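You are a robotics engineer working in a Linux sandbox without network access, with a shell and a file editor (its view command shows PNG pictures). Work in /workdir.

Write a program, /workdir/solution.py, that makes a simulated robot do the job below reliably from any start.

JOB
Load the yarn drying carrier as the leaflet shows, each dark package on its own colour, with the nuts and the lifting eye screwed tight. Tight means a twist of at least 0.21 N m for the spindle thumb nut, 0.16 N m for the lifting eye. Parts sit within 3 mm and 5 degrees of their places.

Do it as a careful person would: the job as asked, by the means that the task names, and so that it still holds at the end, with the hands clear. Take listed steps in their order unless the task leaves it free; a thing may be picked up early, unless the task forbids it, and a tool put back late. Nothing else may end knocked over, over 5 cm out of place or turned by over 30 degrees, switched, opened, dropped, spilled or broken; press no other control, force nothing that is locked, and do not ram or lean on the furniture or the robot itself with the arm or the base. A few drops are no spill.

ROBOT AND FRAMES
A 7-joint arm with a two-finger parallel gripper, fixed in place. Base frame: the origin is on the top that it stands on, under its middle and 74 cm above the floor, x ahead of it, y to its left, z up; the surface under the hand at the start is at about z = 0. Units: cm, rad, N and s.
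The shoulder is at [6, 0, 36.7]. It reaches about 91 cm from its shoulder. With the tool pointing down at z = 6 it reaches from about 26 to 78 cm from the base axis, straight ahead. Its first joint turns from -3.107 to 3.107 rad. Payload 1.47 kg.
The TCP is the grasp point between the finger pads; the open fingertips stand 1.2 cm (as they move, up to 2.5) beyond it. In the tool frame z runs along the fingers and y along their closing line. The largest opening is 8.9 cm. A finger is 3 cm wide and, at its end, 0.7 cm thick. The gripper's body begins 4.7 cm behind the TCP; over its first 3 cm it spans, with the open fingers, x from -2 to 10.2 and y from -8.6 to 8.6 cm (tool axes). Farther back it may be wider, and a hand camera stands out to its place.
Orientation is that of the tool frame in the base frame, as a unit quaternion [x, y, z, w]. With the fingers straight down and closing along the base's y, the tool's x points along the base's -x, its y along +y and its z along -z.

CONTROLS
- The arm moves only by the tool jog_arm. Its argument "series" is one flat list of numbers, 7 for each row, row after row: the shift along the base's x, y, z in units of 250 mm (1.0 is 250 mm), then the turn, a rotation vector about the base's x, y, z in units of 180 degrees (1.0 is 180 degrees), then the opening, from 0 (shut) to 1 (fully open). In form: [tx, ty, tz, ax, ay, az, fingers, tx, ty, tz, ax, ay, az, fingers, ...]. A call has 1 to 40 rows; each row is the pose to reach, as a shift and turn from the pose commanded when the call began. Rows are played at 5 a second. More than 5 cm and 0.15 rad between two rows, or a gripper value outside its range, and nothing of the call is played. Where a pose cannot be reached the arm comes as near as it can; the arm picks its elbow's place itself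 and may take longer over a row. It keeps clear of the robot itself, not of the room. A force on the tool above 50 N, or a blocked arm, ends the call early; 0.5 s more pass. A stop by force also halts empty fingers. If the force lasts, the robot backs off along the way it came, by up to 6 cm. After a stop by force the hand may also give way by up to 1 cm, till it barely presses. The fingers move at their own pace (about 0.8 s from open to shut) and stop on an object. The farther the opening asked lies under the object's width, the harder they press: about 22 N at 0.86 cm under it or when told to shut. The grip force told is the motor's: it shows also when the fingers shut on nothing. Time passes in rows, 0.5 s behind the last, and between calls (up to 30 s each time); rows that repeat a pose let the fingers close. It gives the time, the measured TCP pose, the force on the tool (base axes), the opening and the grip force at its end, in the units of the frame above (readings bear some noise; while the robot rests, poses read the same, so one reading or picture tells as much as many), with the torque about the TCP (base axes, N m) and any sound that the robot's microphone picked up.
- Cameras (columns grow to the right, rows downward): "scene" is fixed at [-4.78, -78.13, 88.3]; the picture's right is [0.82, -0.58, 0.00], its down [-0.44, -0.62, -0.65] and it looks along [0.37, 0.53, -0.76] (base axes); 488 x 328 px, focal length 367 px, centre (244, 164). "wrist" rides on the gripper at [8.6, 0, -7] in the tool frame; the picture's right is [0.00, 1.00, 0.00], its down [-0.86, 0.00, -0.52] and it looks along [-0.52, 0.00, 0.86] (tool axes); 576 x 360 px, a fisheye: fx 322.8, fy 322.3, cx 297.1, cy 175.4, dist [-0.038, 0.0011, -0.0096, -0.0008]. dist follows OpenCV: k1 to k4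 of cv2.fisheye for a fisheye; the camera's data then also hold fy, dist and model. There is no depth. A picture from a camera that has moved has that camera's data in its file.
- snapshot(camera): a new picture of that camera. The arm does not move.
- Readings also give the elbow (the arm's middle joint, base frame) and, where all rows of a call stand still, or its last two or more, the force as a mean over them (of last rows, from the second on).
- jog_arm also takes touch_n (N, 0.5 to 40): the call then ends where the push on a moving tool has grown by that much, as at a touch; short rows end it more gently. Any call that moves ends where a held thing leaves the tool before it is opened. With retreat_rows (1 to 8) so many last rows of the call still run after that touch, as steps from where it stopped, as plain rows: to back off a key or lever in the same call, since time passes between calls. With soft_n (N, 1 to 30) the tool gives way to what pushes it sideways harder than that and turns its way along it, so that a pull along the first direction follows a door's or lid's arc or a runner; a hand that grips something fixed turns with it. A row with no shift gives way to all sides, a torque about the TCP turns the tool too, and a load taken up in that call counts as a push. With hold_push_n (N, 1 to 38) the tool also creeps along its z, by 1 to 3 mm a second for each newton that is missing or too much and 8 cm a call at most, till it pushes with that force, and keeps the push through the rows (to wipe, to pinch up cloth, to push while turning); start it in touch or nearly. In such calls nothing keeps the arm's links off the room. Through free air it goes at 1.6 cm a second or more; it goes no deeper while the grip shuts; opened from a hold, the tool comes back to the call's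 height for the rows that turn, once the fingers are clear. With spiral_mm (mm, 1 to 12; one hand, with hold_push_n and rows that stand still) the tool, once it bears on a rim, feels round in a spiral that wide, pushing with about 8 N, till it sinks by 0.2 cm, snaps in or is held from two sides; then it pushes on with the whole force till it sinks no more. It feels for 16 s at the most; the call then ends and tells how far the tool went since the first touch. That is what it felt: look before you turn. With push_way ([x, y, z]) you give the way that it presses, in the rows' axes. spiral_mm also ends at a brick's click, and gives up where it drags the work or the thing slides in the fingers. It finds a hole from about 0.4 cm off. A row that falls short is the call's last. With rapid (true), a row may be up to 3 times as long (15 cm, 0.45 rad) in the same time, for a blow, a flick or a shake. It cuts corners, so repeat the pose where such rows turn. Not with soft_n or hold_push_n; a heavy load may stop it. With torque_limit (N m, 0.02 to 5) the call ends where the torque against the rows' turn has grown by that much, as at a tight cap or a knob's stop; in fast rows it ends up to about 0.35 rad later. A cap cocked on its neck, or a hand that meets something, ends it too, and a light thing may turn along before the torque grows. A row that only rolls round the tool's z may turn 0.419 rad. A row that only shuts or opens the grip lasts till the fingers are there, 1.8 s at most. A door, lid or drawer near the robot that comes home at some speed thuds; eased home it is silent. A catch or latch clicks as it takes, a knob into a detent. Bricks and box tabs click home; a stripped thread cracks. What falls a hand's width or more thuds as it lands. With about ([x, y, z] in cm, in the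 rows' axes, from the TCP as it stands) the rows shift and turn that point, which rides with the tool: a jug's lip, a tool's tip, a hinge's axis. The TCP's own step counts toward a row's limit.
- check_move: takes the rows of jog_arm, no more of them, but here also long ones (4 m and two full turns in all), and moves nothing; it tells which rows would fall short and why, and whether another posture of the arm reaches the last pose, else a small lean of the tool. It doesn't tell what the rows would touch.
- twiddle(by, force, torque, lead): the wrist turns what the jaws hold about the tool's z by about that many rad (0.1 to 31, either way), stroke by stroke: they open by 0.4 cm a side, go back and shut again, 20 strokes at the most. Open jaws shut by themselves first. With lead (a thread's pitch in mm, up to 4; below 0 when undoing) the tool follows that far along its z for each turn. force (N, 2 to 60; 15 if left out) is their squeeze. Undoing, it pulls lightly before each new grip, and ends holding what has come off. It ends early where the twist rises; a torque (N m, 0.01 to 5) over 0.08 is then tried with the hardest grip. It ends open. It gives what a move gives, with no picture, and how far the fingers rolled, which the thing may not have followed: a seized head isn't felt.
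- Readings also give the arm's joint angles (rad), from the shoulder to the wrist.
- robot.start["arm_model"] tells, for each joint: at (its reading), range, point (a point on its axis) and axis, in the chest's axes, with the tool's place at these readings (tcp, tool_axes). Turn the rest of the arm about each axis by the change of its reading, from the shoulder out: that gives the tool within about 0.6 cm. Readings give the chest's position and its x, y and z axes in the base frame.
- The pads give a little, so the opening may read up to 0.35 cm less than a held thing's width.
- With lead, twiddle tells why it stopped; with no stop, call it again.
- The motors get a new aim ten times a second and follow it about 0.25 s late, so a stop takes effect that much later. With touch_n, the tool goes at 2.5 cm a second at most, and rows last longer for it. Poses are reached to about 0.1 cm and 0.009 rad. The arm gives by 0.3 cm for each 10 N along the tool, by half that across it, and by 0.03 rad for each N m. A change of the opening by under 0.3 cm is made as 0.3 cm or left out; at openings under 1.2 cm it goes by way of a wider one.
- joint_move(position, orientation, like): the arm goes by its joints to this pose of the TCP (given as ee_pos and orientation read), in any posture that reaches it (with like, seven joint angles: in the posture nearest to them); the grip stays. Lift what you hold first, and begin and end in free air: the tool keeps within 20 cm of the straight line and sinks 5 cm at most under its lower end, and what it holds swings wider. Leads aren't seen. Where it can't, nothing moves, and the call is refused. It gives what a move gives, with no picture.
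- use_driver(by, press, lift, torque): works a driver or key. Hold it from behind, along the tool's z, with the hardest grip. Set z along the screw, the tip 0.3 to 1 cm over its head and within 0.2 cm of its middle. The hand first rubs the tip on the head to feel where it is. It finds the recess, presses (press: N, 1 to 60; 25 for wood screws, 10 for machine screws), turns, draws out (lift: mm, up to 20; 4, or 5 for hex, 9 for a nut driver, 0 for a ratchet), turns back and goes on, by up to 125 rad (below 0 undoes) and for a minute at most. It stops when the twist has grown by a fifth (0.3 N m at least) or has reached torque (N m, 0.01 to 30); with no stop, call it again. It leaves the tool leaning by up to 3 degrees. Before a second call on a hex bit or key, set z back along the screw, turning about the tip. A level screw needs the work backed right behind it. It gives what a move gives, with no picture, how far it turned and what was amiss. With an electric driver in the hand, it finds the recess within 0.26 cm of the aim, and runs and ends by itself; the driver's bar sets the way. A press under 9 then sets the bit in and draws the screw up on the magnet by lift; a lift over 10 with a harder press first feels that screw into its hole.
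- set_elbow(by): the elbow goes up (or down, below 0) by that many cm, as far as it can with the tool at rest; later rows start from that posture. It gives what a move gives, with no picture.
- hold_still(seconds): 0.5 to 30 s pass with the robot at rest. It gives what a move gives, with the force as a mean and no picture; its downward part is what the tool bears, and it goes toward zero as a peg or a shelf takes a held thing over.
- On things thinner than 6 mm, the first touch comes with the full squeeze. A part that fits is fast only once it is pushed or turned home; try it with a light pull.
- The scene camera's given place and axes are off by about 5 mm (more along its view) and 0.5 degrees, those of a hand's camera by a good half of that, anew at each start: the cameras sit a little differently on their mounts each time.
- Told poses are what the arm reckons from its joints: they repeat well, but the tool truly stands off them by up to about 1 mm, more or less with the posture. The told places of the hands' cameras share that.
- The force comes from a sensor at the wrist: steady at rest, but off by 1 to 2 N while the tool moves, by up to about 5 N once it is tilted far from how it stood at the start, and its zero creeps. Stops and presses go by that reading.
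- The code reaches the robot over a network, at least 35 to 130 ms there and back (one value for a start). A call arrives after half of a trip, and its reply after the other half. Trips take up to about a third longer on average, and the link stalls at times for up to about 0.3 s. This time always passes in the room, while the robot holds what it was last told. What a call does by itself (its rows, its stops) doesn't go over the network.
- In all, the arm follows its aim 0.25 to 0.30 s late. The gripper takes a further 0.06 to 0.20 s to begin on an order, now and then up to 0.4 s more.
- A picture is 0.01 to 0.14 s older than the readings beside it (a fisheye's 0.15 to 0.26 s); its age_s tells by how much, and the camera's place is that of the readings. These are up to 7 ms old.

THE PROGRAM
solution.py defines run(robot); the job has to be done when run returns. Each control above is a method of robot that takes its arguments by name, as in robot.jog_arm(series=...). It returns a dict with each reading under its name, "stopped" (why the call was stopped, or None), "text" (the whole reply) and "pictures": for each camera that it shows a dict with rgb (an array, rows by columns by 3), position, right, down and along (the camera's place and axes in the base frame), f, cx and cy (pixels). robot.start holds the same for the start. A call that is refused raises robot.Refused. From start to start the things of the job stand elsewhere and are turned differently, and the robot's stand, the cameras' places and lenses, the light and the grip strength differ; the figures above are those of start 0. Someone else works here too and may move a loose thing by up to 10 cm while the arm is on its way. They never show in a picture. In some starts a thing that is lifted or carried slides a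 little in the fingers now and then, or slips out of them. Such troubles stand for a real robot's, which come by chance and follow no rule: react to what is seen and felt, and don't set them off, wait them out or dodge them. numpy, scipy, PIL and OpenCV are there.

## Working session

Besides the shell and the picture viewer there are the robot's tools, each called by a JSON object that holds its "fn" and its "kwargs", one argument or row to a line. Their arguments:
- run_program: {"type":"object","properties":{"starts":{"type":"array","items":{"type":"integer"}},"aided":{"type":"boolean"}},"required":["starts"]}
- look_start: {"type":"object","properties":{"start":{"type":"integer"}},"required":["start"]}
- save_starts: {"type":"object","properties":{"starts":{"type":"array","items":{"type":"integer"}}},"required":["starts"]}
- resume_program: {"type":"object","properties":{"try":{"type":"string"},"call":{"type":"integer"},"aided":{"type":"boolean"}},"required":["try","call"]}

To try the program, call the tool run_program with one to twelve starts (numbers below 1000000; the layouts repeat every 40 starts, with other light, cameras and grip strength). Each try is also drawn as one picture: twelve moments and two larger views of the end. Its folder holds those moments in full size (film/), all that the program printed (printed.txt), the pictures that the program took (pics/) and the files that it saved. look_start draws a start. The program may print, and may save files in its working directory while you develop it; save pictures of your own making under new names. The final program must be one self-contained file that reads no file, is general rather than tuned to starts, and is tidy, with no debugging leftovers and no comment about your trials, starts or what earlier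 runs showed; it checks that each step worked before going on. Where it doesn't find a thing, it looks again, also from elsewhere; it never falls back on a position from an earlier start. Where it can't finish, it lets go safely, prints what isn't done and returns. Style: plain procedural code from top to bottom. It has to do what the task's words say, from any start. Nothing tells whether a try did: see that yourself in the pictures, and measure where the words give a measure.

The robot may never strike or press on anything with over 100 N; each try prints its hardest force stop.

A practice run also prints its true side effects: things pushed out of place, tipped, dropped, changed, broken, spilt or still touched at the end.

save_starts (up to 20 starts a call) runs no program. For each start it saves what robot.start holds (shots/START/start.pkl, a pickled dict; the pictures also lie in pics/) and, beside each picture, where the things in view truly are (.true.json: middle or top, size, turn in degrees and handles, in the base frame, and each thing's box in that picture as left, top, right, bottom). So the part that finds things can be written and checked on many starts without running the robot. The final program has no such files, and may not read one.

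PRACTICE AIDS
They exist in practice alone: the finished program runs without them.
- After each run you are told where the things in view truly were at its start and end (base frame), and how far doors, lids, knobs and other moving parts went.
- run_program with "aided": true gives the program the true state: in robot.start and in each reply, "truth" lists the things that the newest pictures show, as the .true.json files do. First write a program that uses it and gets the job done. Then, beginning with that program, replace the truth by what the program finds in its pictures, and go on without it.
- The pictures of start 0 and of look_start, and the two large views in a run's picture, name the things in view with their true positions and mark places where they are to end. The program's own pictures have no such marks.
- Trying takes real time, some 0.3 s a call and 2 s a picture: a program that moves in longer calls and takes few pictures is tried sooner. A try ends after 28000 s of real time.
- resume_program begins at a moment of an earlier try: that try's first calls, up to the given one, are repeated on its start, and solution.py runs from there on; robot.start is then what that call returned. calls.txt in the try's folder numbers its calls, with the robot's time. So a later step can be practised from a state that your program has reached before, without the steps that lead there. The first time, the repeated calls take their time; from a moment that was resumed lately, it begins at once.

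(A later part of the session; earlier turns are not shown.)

```bash
cd /workdir; cat dev/k2b.py dev/k3.py
```

```text
def blobs(pic, name, least, most):
    """Rays to the patches of one colour, and the angle that each spans."""
    mask = coloured(pic["rgb"].astype(np.float32) / CAMERA["white"].astype(np.float32), name)
    _, _, stats, middles = cv2.connectedComponentsWithStats(mask.astype(np.uint8))
    keep = (stats[:, 4] > least) & (stats[:, 4] < most)
    return rays(pic, middles[keep]), stats[keep, 2:4].max(1) / pic["f"]


def crossings(pics, name, small, large, wanted):
    """Points above the table where patches of that colour and size are seen from two sides, the best agreed first."""
    lines = [(camera(pic)[0], ray, span) for pic in pics for ray, span in zip(*blobs(pic, name, 25, 20000))]
    points = []
    for i, (a, u, span) in enumerate(lines):
        for b, v, other_span in lines[:i]:
            if length(a - b) > 4 and u @ v < 0.99:
                s, t = np.linalg.lstsq(np.column_stack([u, -v]), b - a, rcond=None)[0]
                if length(a + s * u - b - t * v) < 0.9 and all(small < w < large for w in (s * span, t * other_span)):
                    points.append((a + s * u + b + t * v) / 2)
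    points, found = np.array([p for p in points if p[2] > 0 and wanted(p)]).reshape(-1, 3), []
    while len(points) and len(found) < 8:
        near = length(points[:, None] - points) < 1.5
        best = near[np.argmax(near.sum(1))]
        found.append(np.median(points[best], 0))
        points = points[~best]
    return found


def nearest(pics, point):
    """The pictures that show a point from nearest by."""
    return sorted((pic for pic in pics if in_sight(pic, point[None])[0]), key=lambda pic: length(pic["position"] - point))[:5]


def fit_eye(pics, place, turn, give, floor):
    """Lay the eye on the pictures: first its ring, then the way that its rod points, then all of it."""
    place, turn, _ = fit(pics, RING_EDGES, place, turn, give, (6, 4, 3, 2))
    steps = [np.linspace(-1.5 * g, 1.5 * g, 2 * int(g / 0.007) + 1) for g in give[3:5]]
    swings = np.stack([*np.meshgrid(*steps), np.zeros((len(steps[1]), len(steps[0])))], -1).reshape(-1, 3)
    turns = turn @ Rotation.from_rotvec(swings).as_matrix()
    score = sum(edge_share(pic, ROD_EDGES, place, turns) for pic in pics) - (place[2] - RING_Z * turns[:, 2, 2] < floor)
    return fit(pics, np.concatenate([RING_EDGES, ROD_EDGES]), place, turns[np.argmax(score)], give, (2, 1.5, 1.2))


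def eye_in(pics, yarn):
    """The lifting eye, standing, leaning or lying, or None. yarn: the middles of things that are yellow too."""
    yellow = np.concatenate([1.61 * RING, [[x, 0, -2.5] for x in (-0.4, 0, 0.4)] * 2])
    bare = np.concatenate([2.8 * RING[::2], [[0, 0, 0]] * 4, [[0, 0, -4.4]] * 2])
    headings, rolls = (g.ravel() for g in np.meshgrid(np.arange(36) * np.pi / 18, np.arange(12) * np.pi / 12))
    rings = []
    for point in crossings(pics, "yellow", 3.0, 8.0, lambda p: p[2] < 23 and all(length(p - other) > 3.4 for other in yarn)):
        lean = 0.0 if point[2] > 16.3 else np.arccos((point[2] - 1.4) / 16.5)
        turns = rz(headings) @ ry(lean) @ rz(rolls)
        places = point + 0.4 * turns[:, :, 2]
        seen = nearest(pics, point)
        score = sum(sign * coloured(sample(pic, project(pic, places[:, None] + spots @ turns.transpose(0, 2, 1))), "yellow").mean(1)
                    for pic in seen for sign, spots in ((1, yellow), (-1, bare))) / max(len(seen), 1)
        give = [1, 1, 1] + [0.15 if lean else 0.02] * 2 + [0.3]
        for i in np.argsort(-score)[:4] if seen else []:
            if score[i] > 0.25:
                place, turn, quality = fit(seen, RING_EDGES, places[i], turns[i], give, (6, 4, 3, 2, 1.2))
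                rings.append((quality + score[i], place, turn, seen, give))
    if not rings:
        return None
    _, place, turn, seen, give = max(rings, key=lambda ring: ring[0])
    place, turn, quality = fit_eye(seen, place, turn, give, 0.6 if turn[2, 2] < 0.5 else -0.6)
    if quality < 0.42 or place[2] < 0:
        return None
    return dict(kind="eye", name="eye", place=place - RING_Z * turn[:, 2], turn=turn, pics=seen)


# Round parts from any side, about the middle of their widest part, which is that high over the foot.
WAIST = {"package": 2.9, "spacer": 0.6, "nut": 1.15}
OUTLINES = {kind: shifted(SHAPES[kind]["edges"], -WAIST[kind] * UP) for kind in ("package", "spacer")}
OUTLINES["nut"] = np.concatenate([flanks(1.45, -0.3, 0.3, 4), rim(1.42, 0.55, -1, count=24), rim(1.42, -0.55, 1, count=24)])
# Their bands of colour: radius, height, the way that they face along the axis (0 is outward), and colour (None is the yarn's).
BANDS = {"package": [(2.85, z, 0, None) for z in (-1.7, 0, 1.7)]
         + [(r, s * z, s, colour) for s in (1, -1) for r, z, colour in ((2.15, 2.65, None), (1.35, 2.9, "dark"))],
         "spacer": [(2.4, 0, 0, "orange")] + [(r, 0.6 * s, s, "orange") for s in (1, -1) for r in (1.2, 2.1)],
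         "nut": [(0.47, 0.65, 1, "brass"), (1.0, 0.55, 1, "dark"), (1.35, 0, 0, "dark"), (1.3, -0.55, -1, "dark"),
                 (1.05, -0.85, 0, "brass"), (0.55, -1.15, -1, "brass"), (0.85, -1.15, -1, "brass")]}


def likeness(pics, kind, name, centres, turns, unseen=0.0):
    """For each of many poses of a round part, how well the pictures show its colours and its outline.

    unseen is what a colour counts for that lies out of sight."""
    hits, seen, outline, out = {}, {}, 0, around(np.zeros(3), 1.0, 14)
    for pic in pics:
        from_below = ((pic["position"] - centres) * turns[:, :, 2]).sum(1) < 0
        outline += edge_share(pic, OUTLINES[kind], centres, turns @ ry(np.pi * from_below)) / len(pics)
        for radius, z, facing, colour in BANDS[kind]:
            points = centres[:, None] + (radius * out + z * UP) @ turns.transpose(0, 2, 1)
            normals = (facing * UP + (not facing) * out) @ turns.transpose(0, 2, 1)
            weight = np.maximum((normals * unit(pic["position"] - points)).sum(2) - 0.15, 0) * in_sight(pic, points)
            hits[colour] = hits.get(colour, unseen) + (weight * coloured(sample(pic, project(pic, points)), colour or name)).sum(1)
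            seen[colour] = seen.get(colour, 1) + weight.sum(1)
    return outline * np.prod([0.1 + 0.9 * hits[colour] / seen[colour] for colour in hits], 0)


def fit_tumbled(pics, kind, name, waist, axis, spread, swing):
    """Breed poses of a round part about a first guess; gives the likest one as a part, with its likeness."""
    chance, centres, axes = np.random.default_rng(0), waist[None], axis[None]
    for step in 0.72 ** np.arange(9):
        parents = chance.integers(len(centres), size=500 if step == 1 else 200)
        noise = chance.normal(size=(3, len(parents), 3))
        swung = unit(axes[parents] + (swing if step == 1 else step * min(swing, 0.7)) * noise[0])
        pivots = WAIST[kind] * np.sign(noise[1, :, :1]) * (noise[1, :, 1:2] > 0) * (step < 1)
        centres = np.concatenate([centres, centres[parents] + step * spread * noise[2] + pivots * (axes[parents] - swung)])
        axes = np.concatenate([axes, swung])
        turns = rz(heading(axes)) @ ry(np.arccos(np.clip(axes[:, 2], -1, 1)))
        score = likeness(pics, kind, name, centres, turns)
        best = np.argsort(-score)[:int(5 + 25 * step)]
        centres, axes = centres[best], axes[best]
        if step < 0.5 and score.max() < 0.25:
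            break
    turn = turns[best[0]] @ ry(np.pi * (kind != "nut" and axes[0, 2] < 0))
    return dict(kind=kind, name=name, place=centres[0] - WAIST[kind] * turn[:, 2], turn=turn, pics=pics, likeness=score.max())


def tumbled_in(pics, kind, name, taken):
    """Round parts that lean, lie or stand on their heads, away from the places that are taken; the likest first."""
    marks = {"nut": [("dark", 1.8, 4.4), ("brass", 0.6, 2.6)], "spacer": [("orange", 3.5, 6.5)]}.get(kind, [(name, 4.5, 9.5)])
    found = []
    for colour, small, large in marks + [("dark", 1.8, 4.4)] * (name == "white"):
        spread = SHAPES[kind]["radius"] * (0.7 if kind == "package" and colour == "dark" else 0.3)
        for point in crossings(pics, colour, small, large, lambda p: p[2] < 7.5 and length((taken - p)[:, :2]).min() > 2.6):
            seen = nearest(pics, point)
            if len(seen) > 1:
                found.append(fit_tumbled(seen, kind, name, point, UP, spread, 9.0))
    return sorted((part for part in found if part["likeness"] > 0.42), key=lambda part: -part["likeness"])

# ---------------------------------------------------------------- moving

NOW = {}  # the latest readings, the opening last asked for, and the correction of the hand camera


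def note(reply):
    NOW.update(place=np.array(reply["ee_pos"]), turn=Rotation.from_quat(reply["orientation"]).as_matrix(),
               q=np.array(reply["joint angles"]), width=reply["width"], force=np.array(reply["wrist_force"]))
    return reply


def rows_through(stops, width, stride):
    """Rows that lead from the present pose through the stops, each a place and the tool's axes."""
    rows, place, turn = [], NOW["place"], NOW["turn"]
    for next_place, next_turn in stops:
        swing = Rotation.from_matrix(next_turn @ turn.T).as_rotvec()
        count = int(max(length(next_place - place) / stride, length(swing) / 0.13)) + 1
        for s in np.arange(1, count + 1) / count:
            turned = Rotation.from_rotvec(s * swing) * Rotation.from_matrix(turn @ NOW["turn"].T)
            rows += [*(place + s * (next_place - place) - NOW["place"]) / 25, *turned.as_rotvec() / np.pi, width / 8.9]
        place, turn = next_place, next_turn
    return [float(x) for x in rows]


def in_reach(robot, stops):
    return "fall short" not in robot.check_move(series=rows_through(stops, NOW["opening"], 4.0))["text"]


def jog(robot, stops, width=None, stride=4.0, **options):
    """Move through the stops; tells whether the last one was reached without a stop."""
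    NOW["opening"] = NOW["opening"] if width is None else min(width, 8.9)
    reply = note(robot.jog_arm(series=rows_through(stops, NOW["opening"], stride), **options))
    return not reply["stopped"] and length(NOW["place"] - stops[-1][0]) < 0.5


def set_fingers(robot, width):
    NOW["opening"] = min(width, 8.9)
    note(robot.jog_arm(series=[0.0] * 6 + [float(NOW["opening"] / 8.9)]))


def line_costs(starts, goals, posts, load):
    """The worst cost on straight joint-space lines; a tool that sinks or swings wide is ruled out too."""
    s = np.linspace(0, 1, 17)[1:-1, None, None]
    q = starts + s * (goals - starts)
    a, b, tcp = frames(starts)[2], frames(goals)[2], frames(q)[2]
    astray = (tcp[..., 2] < np.minimum(a[:, 2], b[:, 2]) - 4) | (length(tcp - a - s * (b - a)) > 19)
    return (strain(q.reshape(-1, 7), NOW["width"], posts, load).reshape(astray.shape) + 100 * astray).max(0)


def swing_to(robot, q, splits=2):
    """Go to a posture by the joints; a move that is refused is tried in halves."""
    _, _, place, turn = frames(q)
    try:
        reply = note(robot.joint_move(position=place.tolist(), like=q.tolist(),
                                      orientation=Rotation.from_matrix(turn).as_quat().tolist()))
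    except robot.Refused:
        return splits > 0 and swing_to(robot, (NOW["q"] + q) / 2, splits - 1) and swing_to(robot, q, splits - 1)
    return not reply["stopped"] and length(NOW["place"] - place) < 1.0


def carry_to(robot, q, posts, load):
    """Go to a posture; a load is taken along the tool's way at an even pace where jogging can follow that way."""
    _, _, places, turns = frames(np.linspace(NOW["q"], q, int(abs(q - NOW["q"]).max() / 0.1) + 2)[1:])
    if len(load) and sweep(NOW["q"][None], places[:, None], turns[:, None], NOW["width"], posts, load)[1][0] < 100:
        stops = list(zip(places, turns))
        if all(jog(robot, stops[i:i + 8], stride=4.5) for i in range(0, len(stops), 8)) and abs(NOW["q"] - q).max() < 0.15:
            return True
    return swing_to(robot, q)


def travel(robot, goal, posts, load=()):
    """Go by the joints to a posture at travelling height, straight or by way of a posture in between."""
    if line_costs(NOW["q"][None], goal[None], posts, load)[0] < 100 and carry_to(robot, goal, posts, load):
        return True
    spread = np.random.default_rng(0).normal(size=(150, 7)) * [0.5, 0.35, 0.5, 0.4, 0.5, 0.4, 0.5]
    vias = (NOW["q"] + goal) / 2 + [0, 0, 0, -0.3, 0, 0, 0] + spread
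    low = min(NOW["place"][2], frames(goal)[2][2])
    vias = vias[(strain(vias, NOW["width"], posts, load) < 1) & (frames(vias)[2][:, 2] > low)]
    if not len(vias):
        return False
    here, there = np.tile(NOW["q"], (len(vias), 1)), np.tile(goal, (len(vias), 1))
    cost = line_costs(here, vias, posts, load) + line_costs(vias, there, posts, load)
    cost += abs(vias - here).max(1) + abs(vias - there).max(1)
    return any(carry_to(robot, vias[i], posts, load) and carry_to(robot, goal, posts, load) for i in np.argsort(cost)[:3] if cost[i] < 100)


def snap(robot):
    """A picture from the hand at rest, with the balls that hide things in it."""
    note(robot.hold_still(seconds=0.5))
    pic = robot.snapshot(camera="wrist")["pictures"]["wrist"]
    pic = dict(pic, **{key: np.array(pic[key], float) for key in ("position", "right", "down", "along")})
    return dict(pic, hiders=placed(finger_balls(NOW["width"]) + [0, 0, 0, 0.2], NOW["place"], NOW["turn"]))


def view(robot, target, side, posts):
    """Bring the hand camera high over a spot of the table, looking straight down; side picks the way round."""
    out = np.subtract(target[:2], SHOULDER[:2])
    yaws = np.arctan2(out[1], out[0]) + side * np.array([1.2, 1.5, 0.9, 2.0, 0.4])
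    turns = pointing_down(yaws, 0.545)
    spots = [*(SHOULDER[:2] + unit(out) * np.clip(length(out), 30, 62)), 45] - rz(yaws) @ [6, 0, 0]
    q, index = postures(spots - turns @ [8.6, 0, -7], turns, 0.1)
    if not len(q):
        return False
    cost = strain(q, NOW["width"], posts) + 0.5 * index + 0.2 * abs(q - NOW["q"]).max(1) + 0.5 * abs(q[:, 2])
    return any(travel(robot, q[i], posts) for i in np.argsort(cost)[:12:4] if cost[i] < 100)
```

```bash
cd /workdir; cat dev/k4.py
```

```text
# ---------------------------------------------------------------- what is on the table

# The leaflet's steps in their order: the spindle (3 is the centre stud), and the part's kind and name.
STEPS = [(index, kind, names[index] if names else kind)
         for kind, names in (("package", DARK), ("spacer", ()), ("package", PALE), ("plate", ()), ("nut", ()))
         for index in range(3)] + [(3, "eye", "eye")]
SPINDLES, TIPS = np.vstack([around(np.zeros(3), 6.5, 3), np.zeros(3)]), (18.3, 18.3, 18.3, 4.4)
YAWS = np.arange(24) * np.pi / 12
PARTS = []  # the loose parts: kind, name, the place of the foot, axes, and the pictures that show them best
SURVEY = []  # the latest pictures of the whole table
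SPOTS = []  # free places to put something down
CARRIER = {}  # its place and axes, and the heading of the ring once the eye is on
STACKS = ([], [], [], [])  # the kinds of the parts on each spindle, from below


def spindle(index, z=0.0):
    return CARRIER["place"] + CARRIER["turn"] @ SPINDLES[index] + z * UP


def stack_top(kinds):
    return SEAT_Z + sum(SHAPES[kind]["height"] for kind in kinds)


def middle(part):
    return part["place"] + SHAPES[part["kind"]]["middle"] * part["turn"][:, 2]


def standing(part):
    return part["turn"][2, 2] > (0.5 if part["kind"] == "eye" else 0.94)


def on_stud(eye):
    return bool(CARRIER) and standing(eye) and length((middle(eye) - spindle(3))[:2]) < 4


def balls_of(part):
    if part["kind"] == "eye":
        balls = [[*p, 0.6] for p in 1.61 * RING[::3]] + [[0, 0, z, 1.0] for z in np.linspace(-16.75, -2.75, 8)]
        return placed(np.array(balls), middle(part), part["turn"])
    return np.array([[*middle(part), SHAPES[part["kind"]]["radius"]]])


def posts_of(part):
    if part["kind"] == "eye":
        return [[x, y, r + 0.4, z + r] for x, y, z, r in balls_of(part)]
    shape, upright = SHAPES[part["kind"]], abs(part["turn"][2, 2])
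    lean, (x, y, z) = np.sqrt(max(1 - upright ** 2, 0)), middle(part)
    return [[x, y, np.hypot(shape["radius"], lean * shape["height"] / 2), z + upright * shape["height"] / 2 + lean * shape["radius"]]]


def obstacles(but_part=None, but_spindle=None, felt=0.0):
    """All that stands on the table, as upright posts. The loose parts count as lower by felt, where touch is to find them."""
    posts = [[*SHOULDER[:2], 1, 1]] + [[x, y, r, top - felt] for part in PARTS if part is not but_part for x, y, r, top in posts_of(part)]
    if CARRIER:
        posts.append([*CARRIER["place"][:2], 10.5, SEAT_Z])
        for i in set(range(3)) - {but_spindle}:
            posts += [[*spindle(i)[:2], 2.85, stack_top(STACKS[i][:4])], [*spindle(i)[:2], 1.55 if "nut" in STACKS[i] else 0.75, TIPS[i] + 0.4]]
        if STACKS[3] and but_spindle != 3:
            posts.append([*spindle(3)[:2], 2.1, stack_top(STACKS[3]) + 0.6])
    return np.array(posts)


def stack_balls():
    return [[*spindle(i, z), 2.7] for i in range(3) if STACKS[i] for z in np.arange(4.5, stack_top(STACKS[i][:4]) - 1.4, 1.35)]


def spindle_edges(index):
    """The edges at the top of a spindle and of what is on it, about the spindle's axis."""
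    kinds = STACKS[index]
    edges = [shifted(SHAPES[kinds[-1]]["edges"], stack_top(kinds[:-1]) * UP) if kinds else rim(2.0, DISC_Z)]
    if len(kinds) < 3:
        edges.append(flanks(0.75, stack_top(kinds) + 1, 16.0, 12))
    edges.append(flanks(0.4, 17.3, 18.1, 4) if len(kinds) < 5 else shifted(SHAPES["plate"]["edges"], stack_top(kinds[:3]) * UP)[:40])
    return np.concatenate(edges)


def fit_carrier(pics, place, turn, swing=0.1, wide=()):
    edges = [rim(10.5, DISC_Z, -1, count=60)]
    edges += [shifted(np.concatenate([rim(3.4, DISC_Z, count=60), spindle_edges(i)]), SPINDLES[i]) for i in range(3)]
    return fit(pics, np.concatenate(edges), place, turn, [1, 1, 0, 0, 0, swing], (*wide, 5, 3, 2, 1.2))


def table_grid(z):
    return np.stack([*np.meshgrid(TICKS, TICKS), np.full(ROOM.shape, z)], -1)


def well_seen(pic, grid):
    cells = length(grid - camera(pic)[0]) < 56
    cells[cells] = in_sight(pic, grid[cells])
    return cells


def find_carrier(pics):
    """Look for three coloured rings that lie as the carrier's do; tells whether they were found."""
    grid, guesses = table_grid(DISC_Z), []
    hits, views = np.zeros((3,) + grid.shape[:2], np.float32), np.full(grid.shape[:2], 0.5, np.float32)
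    for pic in pics:
        colours, seen = sample(pic, project(pic, grid)), well_seen(pic, grid)
        hits += [coloured(colours, name + " ring") & seen for name in DARK]
        views += seen
    reach = np.hypot(*np.meshgrid(*[np.arange(-10, 11) / 2] * 2))
    band, margin = (reach > 2.1) & (reach < 3.3), reach > 4.2
    rings = [cv2.filter2D(h / views, -1, band / band.sum() - margin / margin.sum() / 2) for h in hits]
    for yaw in np.arange(48) * np.pi / 24:
        steps = np.round(SPINDLES @ rz(yaw).T * 2).astype(int)
        score = np.min([np.roll(ring, (-dy, -dx), (0, 1)) for ring, (dx, dy, _) in zip(rings, steps)], 0)
        guesses.append((score.max(), grid.reshape(-1, 3)[score.argmax()] * [1, 1, 0], rz(yaw)))
    fits = [fit_carrier(pics, place, turn) for _, place, turn in sorted(guesses, key=lambda g: -g[0])[:3]]
    place, turn, quality = max(fits, key=lambda f: f[2])
    if quality > 0.4:
        CARRIER.update(place=place, turn=turn)
    return quality > 0.4


def plain(pic, points):
    """Which of a table of points show bare table or tray."""
    colours = sample(pic, project(pic, points))
    return (busy(pic, points) < 0.3) & (coloured(colours, "tray") | coloured(colours, "table"))


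def depth_in(cells):
    """How far inside a region each cell of the map lies."""
    return 0.5 * cv2.distanceTransform(cells.astype(np.uint8), cv2.DIST_L2, 5)


def wide_part(cells, radius):
    """What discs of that radius can cover of a region."""
    return depth_in(depth_in(cells) <= radius) <= radius


def bare_ground(pics):
    grid = table_grid(0.25)
    seen = [well_seen(pic, grid) for pic in pics]
    return sum(plain(pic, grid) & cells for pic, cells in zip(pics, seen)) > 0.6 * sum(seen) + 0.5


def map_ground(bare):
    """Note where things may stand that are no part of the job."""
    clear, grid = wide_part(bare, 3.0), table_grid(0.0)[..., :2]
    for spot, radius in [(SHOULDER, 24), (CARRIER["place"], 15)] + [(ball, 9) for part in PARTS for ball in balls_of(part)]:
        clear |= length(grid - spot[:2]) < radius
    unknown = wide_part(~clear, 3.5)
    ROOM[:] = depth_in(~unknown) - depth_in(unknown)


def free_spots(bare):
    """Bare places within easy reach, clear of the carrier but not far from it, the best first."""
    grid, room, spots = table_grid(0.25), depth_in(bare), []
    apart, out = length(grid - CARRIER["place"]), length((grid - SHOULDER)[..., :2])
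    merit = 20 + np.minimum(room, 5.5) + 0.1 * np.minimum(ROOM, 18) - 0.08 * abs(out - 46) - 0.12 * apart
    merit *= (room > 3.7) * (apart > 22) * (out > 28) * (out < 66)
    while len(spots) < 6 and merit.max() > 0:
        spots.append(grid.reshape(-1, 3)[merit.argmax()])
        merit[length(grid - spots[-1]) < 9] = 0
    return spots


def missing():
    """The names of the parts that are still to be loaded but have not been seen."""
    names = [name for _, _, name in STEPS[sum(map(len, STACKS)):]]
    for part in PARTS:
        if part["name"] in names:
            names.remove(part["name"])
    return names


def yellow_yarn():
    return [middle(part) for part in PARTS if part["name"] == "yellow"] + ([spindle(0, 13.5)] if len(STACKS[0]) > 2 else [])


def vetted(nut, pics):
    """A nut's brass ring alone may deceive: gives the nut as all of it looks, upright or tumbled, or None."""
    waist = nut["place"] + WAIST["nut"] * UP
    pics = nearest([masked(pic, stack_balls()) for pic in pics], waist) or nut["pics"]
    upright, free = (fit_tumbled(pics, "nut", "nut", waist, UP, spread, swing) for spread, swing in ((0.2, 0.02), (0.4, 9.0)))
    if free["turn"][2, 2] < 0.85 and free["likeness"] > max(upright["likeness"] + 0.1, 0.42):
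        return free
    return nut if upright["likeness"] > 0.15 else None


def list_parts(pics, groups):
    PARTS.clear()
    for group in groups:
        kind, name = group[0]["kind"], group[0]["name"]
        if kind != "seat" and name in missing() and sum(one["merit"] for one in group) > 0.17:
            place = locate(group)
            floor = 0.5 * (share(group[0]["pic"], around(place, SHAPES[kind]["radius"] + 1.2), "tray") > 0.4)
            if abs(place[2] - floor) < 0.9:
                place[2] = floor
            steepest = min(group, key=lambda one: length((camera(one["pic"])[0] - place)[:2]) - 20 * one["merit"])
            part = dict(kind=kind, name=name, place=place, turn=np.eye(3), pics=[steepest["pic"]])
            PARTS.extend(filter(None, [vetted(part, pics) if kind == "nut" else part]))
    eye = eye_in(pics, yellow_yarn())
    if eye and not on_stud(eye):
        PARTS.append(eye)


def list_tumbled(kind, name):
    """Search the survey for a round part that does not stand upright, and list it."""
    taken = np.array([spindle(index) for index in range(3)] + [middle(part) for part in PARTS])
    if kind in BANDS:
        PARTS.extend(tumbled_in([masked(pic, stack_balls()) for pic in SURVEY], kind, name, taken)[:1])


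def ring_of_views(radius, first, last, count):
    """Spots round the robot, out with the hand one way round and back with it the other way."""
    angles = np.linspace(first, last, count)
    return [(SHOULDER + rz(a) @ [radius, 0, 0], side) for side, some in ((-1, angles[::2]), (1, angles[::-2])) for a in some]


def pictures_from(robot, views):
    return [snap(robot) for target, side in views if view(robot, target, side, obstacles())]


def survey(robot):
    """Look the table over from above and list what is on it; looks from more places as long as something is missing."""
    pics, found, carrier_seen = [], [], False
    for views in (ring_of_views(45, -1.4, 1.2, 8), None, ring_of_views(62, -1.5, 1.4, 8), ring_of_views(30, -1.8, 1.8, 6)):
        if views is None:
            heaps = [[middle(p) for p in PARTS if (p["kind"] in ("package", "eye")) == large] for large in (False, True)]
            views = [(np.mean(heap, 0), side) for heap in heaps if heap for side in (1, -1)]
        elif carrier_seen and not missing():
            break
        fresh = pictures_from(robot, views)
        if not fresh:
            continue
        if not pics and not any(STACKS):
            CAMERA["white"] = table_colour(fresh)
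        pics += fresh
        carrier_seen = carrier_seen or (any(STACKS) and find_carrier(pics))
        found += [one for pic in fresh for kind in SHAPES if kind != "eye"
                  for one in sightings(masked(pic, stack_balls()), kind, DISC_Z if kind == "seat" else 0.4)]
        if not any(STACKS):
            calibrate(grouped(found))
            carrier_seen = find_carrier(pics)
        list_parts(pics, grouped(found))
    if carrier_seen:
        SURVEY[:], bare = pics, bare_ground(pics)
        map_ground(bare)
        SPOTS[:] = free_spots(bare)
    return carrier_seen


def inspect_eye(robot, eye):
    """Look at the eye from four sides and place it anew; tells whether it is still about."""
    centre = middle(eye) if standing(eye) else eye["place"] + 7 * eye["turn"][:, 2]
    offsets = around(np.zeros(3), 9 if standing(eye) else 13, 4) @ rz(heading(eye["turn"][:, 2])).T
    pics = pictures_from(robot, [(centre + offset, side) for offset, side in zip(offsets, (1, 1, -1, -1))])
    seen = eye_in(pics, yellow_yarn())
    if seen:
        eye.update(seen)
        SPOTS[:] = (free_spots(bare_ground(pics))[:3] + SPOTS)[:6]
    return seen is not None
```

```bash
cd /workdir; cat dev/k5.py
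```

```text
# ---------------------------------------------------------------- taking and putting down

HELD = {}  # the part in the fingers, with its place and axes in the tool frame
LEANS = np.array([0, 0.2, -0.2, 0.4, -0.4, 0.6, -0.6, 0.8, -0.8])
LOW_LEANS = (-0.65, 0.95)  # how far the hand can lean when it is down on the table
CLEAR = 1.3  # how much wider than a part the fingers open
SWAYS = Rotation.from_rotvec([[0, 0, 0], [0, 0.25, 0], [0, -0.25, 0], [0.15, 0, 0], [-0.15, 0, 0]]).as_matrix()  # first guesses for fits
LOWEST = 14.0  # the TCP's least height over a spindle, whose tip would meet the palm


def load_balls():
    return balls_of(HELD) if HELD else ()


def held_pose():
    return NOW["place"] + NOW["turn"] @ HELD["place"], NOW["turn"] @ HELD["turn"]


def still_holding():
    return bool(HELD) and abs(NOW["width"] - HELD["width"]) < 0.4


def travel_height(part):
    return 44.0 if part.get("kind") == "eye" else 34.0


def rise(robot):
    """Go straight up out of the things on the table, and on to the nearest gate."""
    height = max(travel_height(HELD), NOW["place"][2])
    clear = np.array([*NOW["place"][:2], min(NOW["place"][2] + height - 26, height)])
    return jog(robot, [(clear, NOW["turn"]), (gate(clear, height), NOW["turn"])])


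def go_to_gate(robot, ways, posts):
    """Travel to the gate of the first of the ways that the arm can follow to its end."""
    for way in ways[:1] + ways[4:40:8]:
        if travel(robot, way["high"], posts, load_balls()) and in_reach(robot, [(way[key], way["turn"]) for key in ("over", "place")]):
            return way
        if HELD and not still_holding():
            break
    return None


def settle(robot, place, turn):
    """Move to a pose, and once more if the arm stops short of it."""
    reached = jog(robot, [(place, turn)], stride=2.0)
    if reached and length((NOW["place"] - place)[:2]) > 0.05:
        reached = jog(robot, [(place, turn)])
    return reached


def lower_to(robot, z, force, stride=0.4, **options):
    """Lower the TCP by touch; tells whether it got there. A stop is a touch only if the hand gets no farther from there."""
    turn = NOW["turn"]
    for _ in range(5):
        before = NOW["place"]
        if jog(robot, [(np.array([*before[:2], z]), turn)], stride=stride, touch_n=force, **options):
            return True
        if before[2] - NOW["place"][2] < 0.15 or (HELD and not still_holding()):
            break
    return False


def level(axis):
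    """The least turn that takes the upright to an axis."""
    return Rotation.align_vectors([axis], [UP])[0].as_matrix()


def clutter(pic, points, turns, width):
    """For each grip, how much lies where the fingertips would come down beside a low part."""
    prints = np.array([[x, side * (width / 2 + y), 0] for x in np.linspace(-1.7, 1.7, 12) for y in np.linspace(0.45, 1.6, 6) for side in (1, -1)])
    return busy(pic, points[:, None] + prints @ rz(heading(turns[:, :, 1]) + np.pi / 2).transpose(0, 2, 1)).mean(1)


def rod_grips(eye):
    """Grips on the lying eye's rod, slanted toward the ring, so that the hand is still above it once the eye is upright."""
    axis, heights, slants = eye["turn"][:, 2], [9.8, 8.5, 11, 7.2, 12.2, 6, 13.2], [0.35, 0.2, 0.5, 0, 0.65, 0.8]
    rank, side, order = (g.ravel() for g in np.meshgrid(range(len(heights)), [1, -1], range(len(slants))))
    slant, points = np.take(slants, order), eye["place"] + np.take(heights, rank)[:, None] * axis
    turns = rz(heading(axis)) @ ry(np.arccos(axis[2])) @ pointing_down((side + 1) * np.pi / 2, side * (slant - np.pi / 2))
    bite = (0.65 - 0.5 * np.sin(slant)) / np.cos(slant)
    places = points - np.einsum("nij,nj->ni", turns, np.stack([-side * np.minimum(2 * slant, 1), 0 * side, finger_reach(1.1) - bite], -1))
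    hand = (places - eye["place"])[:, None] + HAND_BALLS[:, :3] @ turns.transpose(0, 2, 1)
    too_low = (hand @ axis - HAND_BALLS[:, 3]).min(1) < 1.5
    return places, turns, 0.3 * (rank + order) + 12 * clutter(eye["pics"][0], points, turns, 1.1) + 100 * too_low


def waist_grips(part):
    """Grips across a tumbled round part, slanted so that the hand can then turn it toward upright."""
    shape, waist, axis = SHAPES[part["kind"]], WAIST[part["kind"]], part["turn"][:, 2]
    on_head = axis[2] < -0.94
    towards = YAWS[::2] if on_head else [0] if part["kind"] == "nut" else [0, np.pi]
    depths = np.array([0.6, 0.25] if part["kind"] == "package" else [0.6]) * shape["radius"]
    toward, side, slant, off, depth = (g.ravel() for g in np.meshgrid(towards, [1, -1], np.arange(11) / 10, np.linspace(-1.1, 1.1, 5), depths))
    turns = pointing_down(heading(axis) * (not on_head) + toward + np.pi * (side > 0), side * slant)
    lean = side * (slant - (np.pi if on_head else np.arccos(axis[2] * np.cos(toward))))
    height = shape["radius"] * length(axis[:2]) * (not on_head) + (shape["height"] - waist) * abs(axis[2])
    bite = np.clip((height + 0.1 - (1.5 - off) * np.sin(slant)) / np.cos(slant), -1, depth)
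    inside = np.stack([-side * off, 0 * side, finger_reach(2 * shape["radius"]) - bite], -1)
    places = part["place"] + waist * axis - np.einsum("nij,nj->ni", turns, inside)
    costs = 12 * abs(lean - np.clip(lean, *LOW_LEANS)) + 2 * (slant ** 2 + np.clip(lean, *LOW_LEANS) ** 2) + abs(off)
    return places, turns, costs - costs.min() + 6 * np.maximum(min(depths[0], 1.0) - bite, 0) + 100 * (bite < 0.4)


def top_grips(part):
    """Grips from above on a part that stands."""
    kind = part["kind"]
    if kind == "eye":
        yaw, lean = (g.ravel() for g in np.meshgrid(heading(part["turn"][:, 0]) + np.array([0, np.pi]), LEANS[:5]))
        turns = pointing_down(yaw, lean)
        return middle(part) - 1.2 * turns[:, :, 2], turns, 8 * abs(lean)
    yaw, lean = (g.ravel() for g in np.meshgrid(YAWS, LEANS))
    turns, height = part["turn"] @ pointing_down(yaw, lean), {"package": 4.3, "nut": 1.15}.get(kind, 0.6)
    bite = np.clip((height - 0.1 - 1.5 * abs(np.sin(lean))) / np.cos(lean), -0.2, 1.0)
    places = part["place"] + height * part["turn"][:, 2] - (finger_reach(grip_width(part)) - bite)[:, None] * turns[:, :, 2]
    costs = 6 * abs(lean) + 8 * abs(turns[:, 2, 1])
    if kind != "package" and part["pics"]:
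        costs += 12 * clutter(part["pics"][0], np.tile(middle(part), (len(yaw), 1)), turns, grip_width(part))
    return places, turns, costs


def grip_width(part):
    return 1.1 if part["kind"] == "eye" else 2 * SHAPES[part["kind"]]["radius"]


def recheck(pic, part):
    """Fit a part anew to a fresh picture; tells whether it is still there."""
    shape, pic = SHAPES[part["kind"]], masked(pic, stack_balls())
    if part["kind"] == "eye":
        ring = middle(part) + 1.61 * RING @ part["turn"].T
        return in_sight(pic, ring).mean() < 0.6 or share(pic, ring, "yellow") > 0.5
    if in_sight(pic, around(middle(part), shape["radius"])).mean() < 0.8:
        return True
    if not standing(part):
        axis = part["turn"][:, 2]
        seen = fit_tumbled([pic] + part["pics"][:2], part["kind"], part["name"], part["place"] + WAIST[part["kind"]] * axis, axis, 0.25, 0.1)
        part.update(place=middle(seen) - shape["middle"] * axis)
        return likeness([pic], part["kind"], part["name"], part["place"] + WAIST[part["kind"]] * axis[None], part["turn"][None], 0.8)[0] > 0.25
    edges, windows = shifted(shape["edges"], -shape["middle"] * UP), (6, 3, 2, 1.2)
    count, lifted = {"nut": (0, 0), "package": (5, 0.3)}.get(part["kind"], (1, 0.03))
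    fits = [fit([pic], edges, middle(part), part["turn"], [0.5, 0.5, 0.03, 0, 0, 0], windows)]
    fits += [fit([pic], edges, middle(part), sway, [0.5, 0.5, lifted, 0.15, 0.15, 0], windows) for sway in SWAYS[:count]]
    centre, turn, quality = max(fits, key=lambda f: f[2] + 0.12 * (f is fits[0]))
    if quality < 0.42 or recognise(pic, part["kind"], centre + shape["middle"] * turn[:, 2]) != part["name"]:
        return False
    part.update(place=centre - shape["middle"] * turn[:, 2], turn=level(turn[:, 2]))
    return True


def reach_down(robot, goal, turn, width, slack):
    """Come down on a grip, the last bit by touch; tells whether the fingers got down to within slack of it.

    A fingertip that lands on a low rim is drawn in past it."""
    if not (jog(robot, [(goal + 5.0 * UP, turn)], stride=2.5) and settle(robot, goal + 3.0 * UP, turn)):
        return False
    if lower_to(robot, goal[2], 5):
        return True
    if NOW["place"][2] > goal[2] + 1.2:
        return False
    jog(robot, [(NOW["place"] + 0.3 * UP, turn)])
    set_fingers(robot, width + 0.5)
    return lower_to(robot, goal[2], 5, 0.2) or (NOW["place"][2] < goal[2] + slack and jog(robot, [(NOW["place"] + 0.1 * UP, turn)]))


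def shut_on(robot, part):
    """Shut the fingers; if they hold something of the part's width, it becomes the held one."""
    set_fingers(robot, 0.0)
    if abs(NOW["width"] + 0.15 - grip_width(part)) > 0.45:
        return False
    PARTS[:] = [other for other in PARTS if other is not part]
    centre, turn = NOW["turn"].T @ (middle(part) - NOW["place"]) * [1, 0, 1], NOW["turn"].T @ part["turn"]
    turn = Rotation.align_vectors([turn[:, 2] * [1, 0, 1]], [turn[:, 2]])[0].as_matrix() @ turn
    if part["kind"] in ("package", "spacer") and turn[2, 2] > 0:
        turn = turn @ ry(np.pi)
    HELD.update(part, width=NOW["width"], turn=turn, place=centre - SHAPES[part["kind"]]["middle"] * turn[:, 2],
                origin=np.array([*NOW["place"][:2], 0.25]))
    return True


def take(robot, part):
    """Take a part and lift it; tells whether it is in the fingers. A grip that fails is shunned the next time."""
    is_eye, upright, width, shunned = part["kind"] == "eye", standing(part), grip_width(part), 0.0
    grips, opening = top_grips if upright else rod_grips if is_eye else waist_grips, width + CLEAR + 1.2 * (is_eye and upright)
    load = [[0, 0, z, 1.5] for z in range(4, 20, 3)] if is_eye and upright else [[0, 0, 2.6, width / 2]]
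    for _ in range(3):
        places, turns, costs = grips(part)
        plans = (approaches(NOW["q"], places, turns, costs + shunned, opening, obstacles(but_part=part, felt=felt), load,
                            rise=20 if is_eye and not upright else 8, inmost=22, height=travel_height(part)) for felt in (0, 1.3, 2.6))
        way = go_to_gate(robot, next(filter(None, plans), []), obstacles())
        if way is None or not (jog(robot, [(way["over"], way["turn"])], opening) and recheck(snap(robot), part)):
            return False
        place, turn, _ = (some[way["index"]] for some in grips(part))
        if reach_down(robot, place, turn, width, 0.25 if part["kind"] in ("plate", "eye") else 0.6) and shut_on(robot, part):
            if jog(robot, [(NOW["place"] + 3.0 * UP, turn)], stride=0.5, touch_n=15) or not still_holding():
                return still_holding() and jog(robot, [(way[key], way["turn"]) for key in ("over", "gate")]) and still_holding()
            lower_to(robot, place[2], 3)
            HELD.clear()
        set_fingers(robot, opening)
        jog(robot, [(way[key], way["turn"]) for key in ("over", "gate")])
        shunned += 4 * (turns[:, :, 1] @ turn[:, 1]) ** 8 * (length(places - place) < (9 if upright and not is_eye else 1.6))
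    return False


def holding_upright(spot):
    """The tool pose nearest to the present one that holds the part upright with its foot at a spot."""
    turn = level(held_pose()[1][:, 2]).T @ NOW["turn"]
    return spot - turn @ HELD["place"], turn


def put_down(robot):
    """Set the held part on a free spot, as upright as the hand can turn it, and draw back; tells whether it was let go there."""
    is_eye, spots = HELD["kind"] == "eye", SPOTS + [HELD["origin"]]
    opening, lean = HELD["width"] + CLEAR + 1.5 * is_eye, np.arctan2(HELD["turn"][0, 2], -HELD["turn"][2, 2])
    tilt = 0.0 if is_eye else lean - np.clip(lean, *LOW_LEANS)
    turn, hand = HELD["turn"].T @ ry(-tilt), np.concatenate([HAND_BALLS + [0, 0, 0, 1.4], finger_balls(HELD["width"])])
    height = max(grip_width(HELD) / 2 * abs(np.sin(tilt)), (hand[:, 3] - (hand[:, :3] - HELD["place"]) @ turn[2]).max() * (not is_eye))
    while spots and still_holding():
        turns, posts = np.tile(rz(YAWS) @ turn, (len(spots), 1, 1)), obstacles()
        places = np.repeat(spots, len(YAWS), 0) + height * UP - turns @ HELD["place"]
        costs = np.repeat([0.4 * rank + 20 * (spot is HELD["origin"]) for rank, spot in enumerate(spots)], len(YAWS))
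        way = go_to_gate(robot, approaches(NOW["q"], places, turns, costs, opening, posts, load_balls(), height=travel_height(HELD)), posts)
        if way is None:
            return False
        spot, pic = spots.pop(way["index"] // len(YAWS)), masked(snap(robot), placed(load_balls(), NOW["place"], NOW["turn"]))
        area = np.array([around(spot, radius) for radius in (0.7, 1.4, 2.1, 2.8)])
        if (in_sight(pic, area) & ~plain(pic, area)).mean() > 0.15:
            continue
        if jog(robot, [(way["over"], way["turn"]), (way["place"] + 2.0 * UP, way["turn"])], stride=2.5):
            touched = not lower_to(robot, way["place"][2] - 1.2, 3, 0.2)
            if (touched or not is_eye) and still_holding():
                place, axes = held_pose()
                if abs(tilt) < 0.5:
                    place, axes = np.array([*place[:2], 0.5 * (share(pic, area[-1], "tray") > 0.4)]), np.eye(3)
                PARTS.append(dict(kind=HELD["kind"], name=HELD["name"], place=place, turn=axes, pics=[]))
                SPOTS[:] = [other for other in SPOTS if other is not spot]
                HELD.clear()
                set_fingers(robot, opening)
                jog(robot, [(NOW["place"] - 7 * NOW["turn"][:, 2], NOW["turn"])], stride=2.0)
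                jog(robot, [(np.array([*NOW["place"][:2], 34.0]), NOW["turn"])])
                return True
        jog(robot, [(way[key], way["turn"]) for key in ("over", "gate")])
    return False


# ---------------------------------------------------------------- loading

def from_tool(pic):
    """The picture with its camera given in the tool frame. The fingers hide nothing that lies between them."""
    axes = {key: pic[key] @ NOW["turn"] for key in ("right", "down", "along")}
    return dict(pic, **axes, position=(pic["position"] - NOW["place"]) @ NOW["turn"], hiders=np.zeros((0, 4)))


def measure_eye(pics):
    """See how the eye hangs in the fingers now: its ring first, then its foot, which shows best over several pictures."""
    ring, _, quality = fit(pics[-1:], RING_EDGES, middle(HELD), HELD["turn"], [0, 0.1, 0.3, 0, 0, 0], (12, 8, 5, 3, 2))
    ahead, aside = (g.ravel() for g in np.meshgrid(np.arange(-0.3, 0.3, 0.004), np.arange(-0.04, 0.04, 0.004)))
    turns = Rotation.from_rotvec(np.stack([aside, ahead, 0 * ahead], -1)).as_matrix() @ HELD["turn"]
    score = np.mean([edge_share(pic, ROD_EDGES, ring, turns) for pic in pics[-3:]], 0) - 0.4 * np.minimum(np.hypot(ahead, aside), 0.1)
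    HELD.update(place=ring - RING_Z * turns[score.argmax(), :, 2], turn=turns[score.argmax()])
    return quality > 0.3


def measure_held(pic):
    """See how a round part sits in the fingers now; tells whether it was made out and sits square enough to be loaded."""
    kind, axis, windows = HELD["kind"], HELD["turn"][:, 2], (8, 5, 3, 1.5)
    angle, pivot = np.arctan2(axis[0], axis[2]), SHAPES[kind]["height"] - (1.5 if kind == "package" else 0.6)
    grip, edges = HELD["place"] + pivot * axis, shifted(SHAPES[kind]["edges"], -pivot * UP)
    count, give = {"package": (5, [0.3, 0.3, 0.3, 0.1, 0.1, 0]), "nut": (1, [0.03, 0.2, 0.3, 0, 0, 0])}.get(kind, (3, [0.03, 0.2, 0.3, 0, 0.1, 0]))
    kept = max((fit([pic], edges, grip + [off, 0, 0], ry(angle), [0.3, 0.2, 0, 0, 0, 0], windows) for off in (0, 0.4, -0.4)),
               key=lambda f: f[2] - 0.2 * abs(f[0][0] - grip[0]))
    moved = max((fit([pic], edges, grip + [0, 0, slid], sway @ ry(angle), give, windows)
                 for slid in (0, 0.5, 1, -0.5)[:max(count, 3)] for sway in SWAYS[:count]), key=lambda f: f[2])
    trusted = kind != "package" and abs(kept[0][0] - grip[0]) < 0.3
    place, turn, quality = moved if moved[2] > kept[2] + (0.1 if trusted else -0.1) else kept
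    if quality > 0.35:
        HELD.update(place=place - pivot * turn[:, 2], turn=turn)
    if kind == "nut":
        seen = fit_tumbled([pic], kind, kind, place, axis, 0.3, 0.7)
        if seen["likeness"] > 0.42 and seen["turn"][:, 2] @ axis < 0.88:
            HELD.update(place=seen["place"], turn=level(seen["turn"][:, 2] * [1, 0, 1]))
            return False
    return quality > 0.35 and abs(turn[1, 2]) < 0.1


def aim(pic, index):
    """Fit the carrier to a picture, turned or moved far only if that fits much better, then the top of one spindle.

    Gives that spindle's place, or None."""
    pic = masked(masked(pic, stack_balls()), placed(load_balls(), NOW["place"], NOW["turn"]) if HELD else ())
    fits = [fit_carrier([pic], CARRIER["place"], CARRIER["turn"], swing, wide) for wide in ((), (16, 9)) for swing in (0, 0.1)]
    place, turn, quality = fits[np.argmax([f[2] - doubt for f, doubt in zip(fits, (0, 0.1, 0.1, 0.2))])]
    if quality < 0.4:
        return None
    CARRIER.update(place=place, turn=turn)
    return place if index == 3 else fit([pic], spindle_edges(index), spindle(index), np.eye(3), [0.1, 0.1, 0, 0, 0, 0], (3, 2, 1.5))[0]


def roomy_first(ways, rolling, senses):
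    """The ways in a new order, which favours those at whose end the hand can roll that far, in these senses together."""
    if not ways:
        return ways
    room = sum(roll_room(np.array([way["q"] for way in ways]), sense, 0.16, 0.3) for sense in senses)
    return [ways[i] for i in np.argsort([way["cost"] for way in ways] + 15 * np.maximum(rolling - room, 0))]


def hover(robot, index, foot, offset=0.0):
    """Bring the held part upright over a spindle's tip, by sight; tells whether it got there."""
    is_eye, turns, pics = index == 3, rz(YAWS) @ HELD["turn"].T, []
    behind_stack = 1 + np.cos(3 * (heading(turns[:, :, 0]) - heading(CARRIER["turn"][:, 0])))
    ways = approaches(NOW["q"], spindle(index, foot) - turns @ HELD["place"], turns, 3 * is_eye * behind_stack,
                      5.6 if is_eye else HELD["width"] + CLEAR, obstacles(but_spindle=index),
                      rise=TIPS[0] + 2 - foot, back=0 if is_eye else 3.5, height=travel_height(HELD))
    way = go_to_gate(robot, roomy_first(ways, 2.1, (1,)) if is_eye else ways, obstacles())
    if way is None or not jog(robot, [(way["over"], way["turn"])]):
        return False
    for _ in range(5):
        pic = snap(robot)
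        pics.append(from_tool(pic))
        target = aim(pic, index) if still_holding() and (measure_eye(pics) if is_eye else measure_held(pics[-1])) else None
        if target is None:
            return False
        place, turn = held_pose()
        if turn[2, 2] > np.cos(0.05) and place[2] < TIPS[index] + 4:
            return settle(robot, *holding_upright(target + offset + (TIPS[index] + 0.7) * UP))
        jog(robot, [holding_upright(np.array([*(target if is_eye else place)[:2], max(TIPS[index] + 2.5, place[2] - 7)]))], stride=2.5)
    return False


def shows_on(pic, index, name, loose=0.0):
    """Whether a picture shows the newest part of a stack in its place, or up to a loose height above it."""
    kind, foot = STACKS[index][-1], spindle(index, stack_top(STACKS[index][:-1]) + loose / 2)
    if kind == "eye":
        turns = rz(YAWS[:12])
        turn = turns[edge_share(pic, SHAPES[kind]["edges"], foot, turns, 3.0).argmax()]
        place, turn, quality = fit([pic], SHAPES[kind]["edges"], foot, turn, [0.3, 0.3, 0.3, 0, 0, 0.2], (8, 6, 4, 3, 2))
        CARRIER["ring"] = heading(turn[:, 0])
        return quality > 0.35 and abs(place[2] - foot[2]) < 0.7
    if kind != "nut":
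        pic = masked(pic, [[*spindle(index, z), 0.8] for z in np.arange(stack_top(STACKS[index]) + 1.5, TIPS[index], 0.8)])
    place, _, quality = fit([pic], SHAPES[kind]["edges"], foot, np.eye(3), [0.15, 0.15, 0.3, 0, 0, 0], (5, 3, 2, 1.5))
    return quality > 0.4 and abs(place[2] - foot[2]) < 0.45 + loose / 2 and recognise(pic, kind, place + SHAPES[kind]["height"] * UP) == name


def seen_from_above(robot, index, name, loose=0.0):
    """Look from two sides whether the newest part of a stack is in its place."""
    for side in (1, -1):
        if view(robot, spindle(index) + rz(heading(spindle(index) - SHOULDER)) @ [0, 5 * side, 0], side, obstacles()):
            pic = snap(robot)
            aim(pic, index)
            if shows_on(pic, index, name, loose):
                return True
    return False


def seated(robot, index, name):
    """Draw the hand up and look whether the newest part is in its place."""
    turn, up = NOW["turn"], np.array([*NOW["place"][:2], max(NOW["place"][2] + 5, 23)])
    jog(robot, [(up, turn), (up + UP - 3.5 * unit(turn[:, 0] * [1, 1, 0]), turn)])
    good = shows_on(snap(robot), index, name)
    rise(robot)
    return good or seen_from_above(robot, index, name)


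def come_over(robot, index, z, width, yaws=YAWS, rolling=0.0):
    """Bring the empty hand upright down on a spindle's axis by touch, in a posture that lets it roll that far.

    Tells whether it began to come down there."""
    places, posts = np.tile(spindle(index, z), (len(yaws), 1)), obstacles(but_spindle=index)
    ways = approaches(NOW["q"], places, pointing_down(yaws), 0 * yaws, width, posts, rise=max(24 - z, 5))
    way = go_to_gate(robot, roomy_first(ways, rolling, (1, -1)) if rolling else ways, obstacles())
    if way is None or not (jog(robot, [(way["over"], way["turn"])], width) and settle(robot, way["over"] - UP, way["turn"])):
        return False
    lower_to(robot, z, 8)
    return True


def slip_on(robot, index):
    """Slide the held part down a spindle as far as the hand can follow, and let go; tells whether it is in its place."""
    kind, name = HELD["kind"], HELD["name"]
    foot = max(stack_top(STACKS[index]) + 0.15, LOWEST + HELD["place"] @ HELD["turn"][:, 2])
    for offset in [0.0, *around(np.zeros(3), 0.3, 4)]:
        if not hover(robot, index, foot, offset):
            return False
        above, goal = NOW["place"][2], max(NOW["place"][2] + foot - held_pose()[0][2], LOWEST)
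        if lower_to(robot, goal, 14, soft_n=1.5) or NOW["place"][2] < goal + 0.5 or not still_holding():
            break
        jog(robot, [(np.array([*NOW["place"][:2], above + 1]), NOW["turn"])], stride=0.6, soft_n=1.5)
        rise(robot)
    else:
        return False
    set_fingers(robot, HELD["width"] + CLEAR)
    HELD.clear()
    STACKS[index].append(kind)
    if seated(robot, index, name):
        return True
    pressed = come_over(robot, index, max(stack_top(STACKS[index]) + finger_reach(2.2) + 0.2, LOWEST), 2.2)
    if pressed and seated(robot, index, name):
        return True
    STACKS[index].pop()
    return False
```

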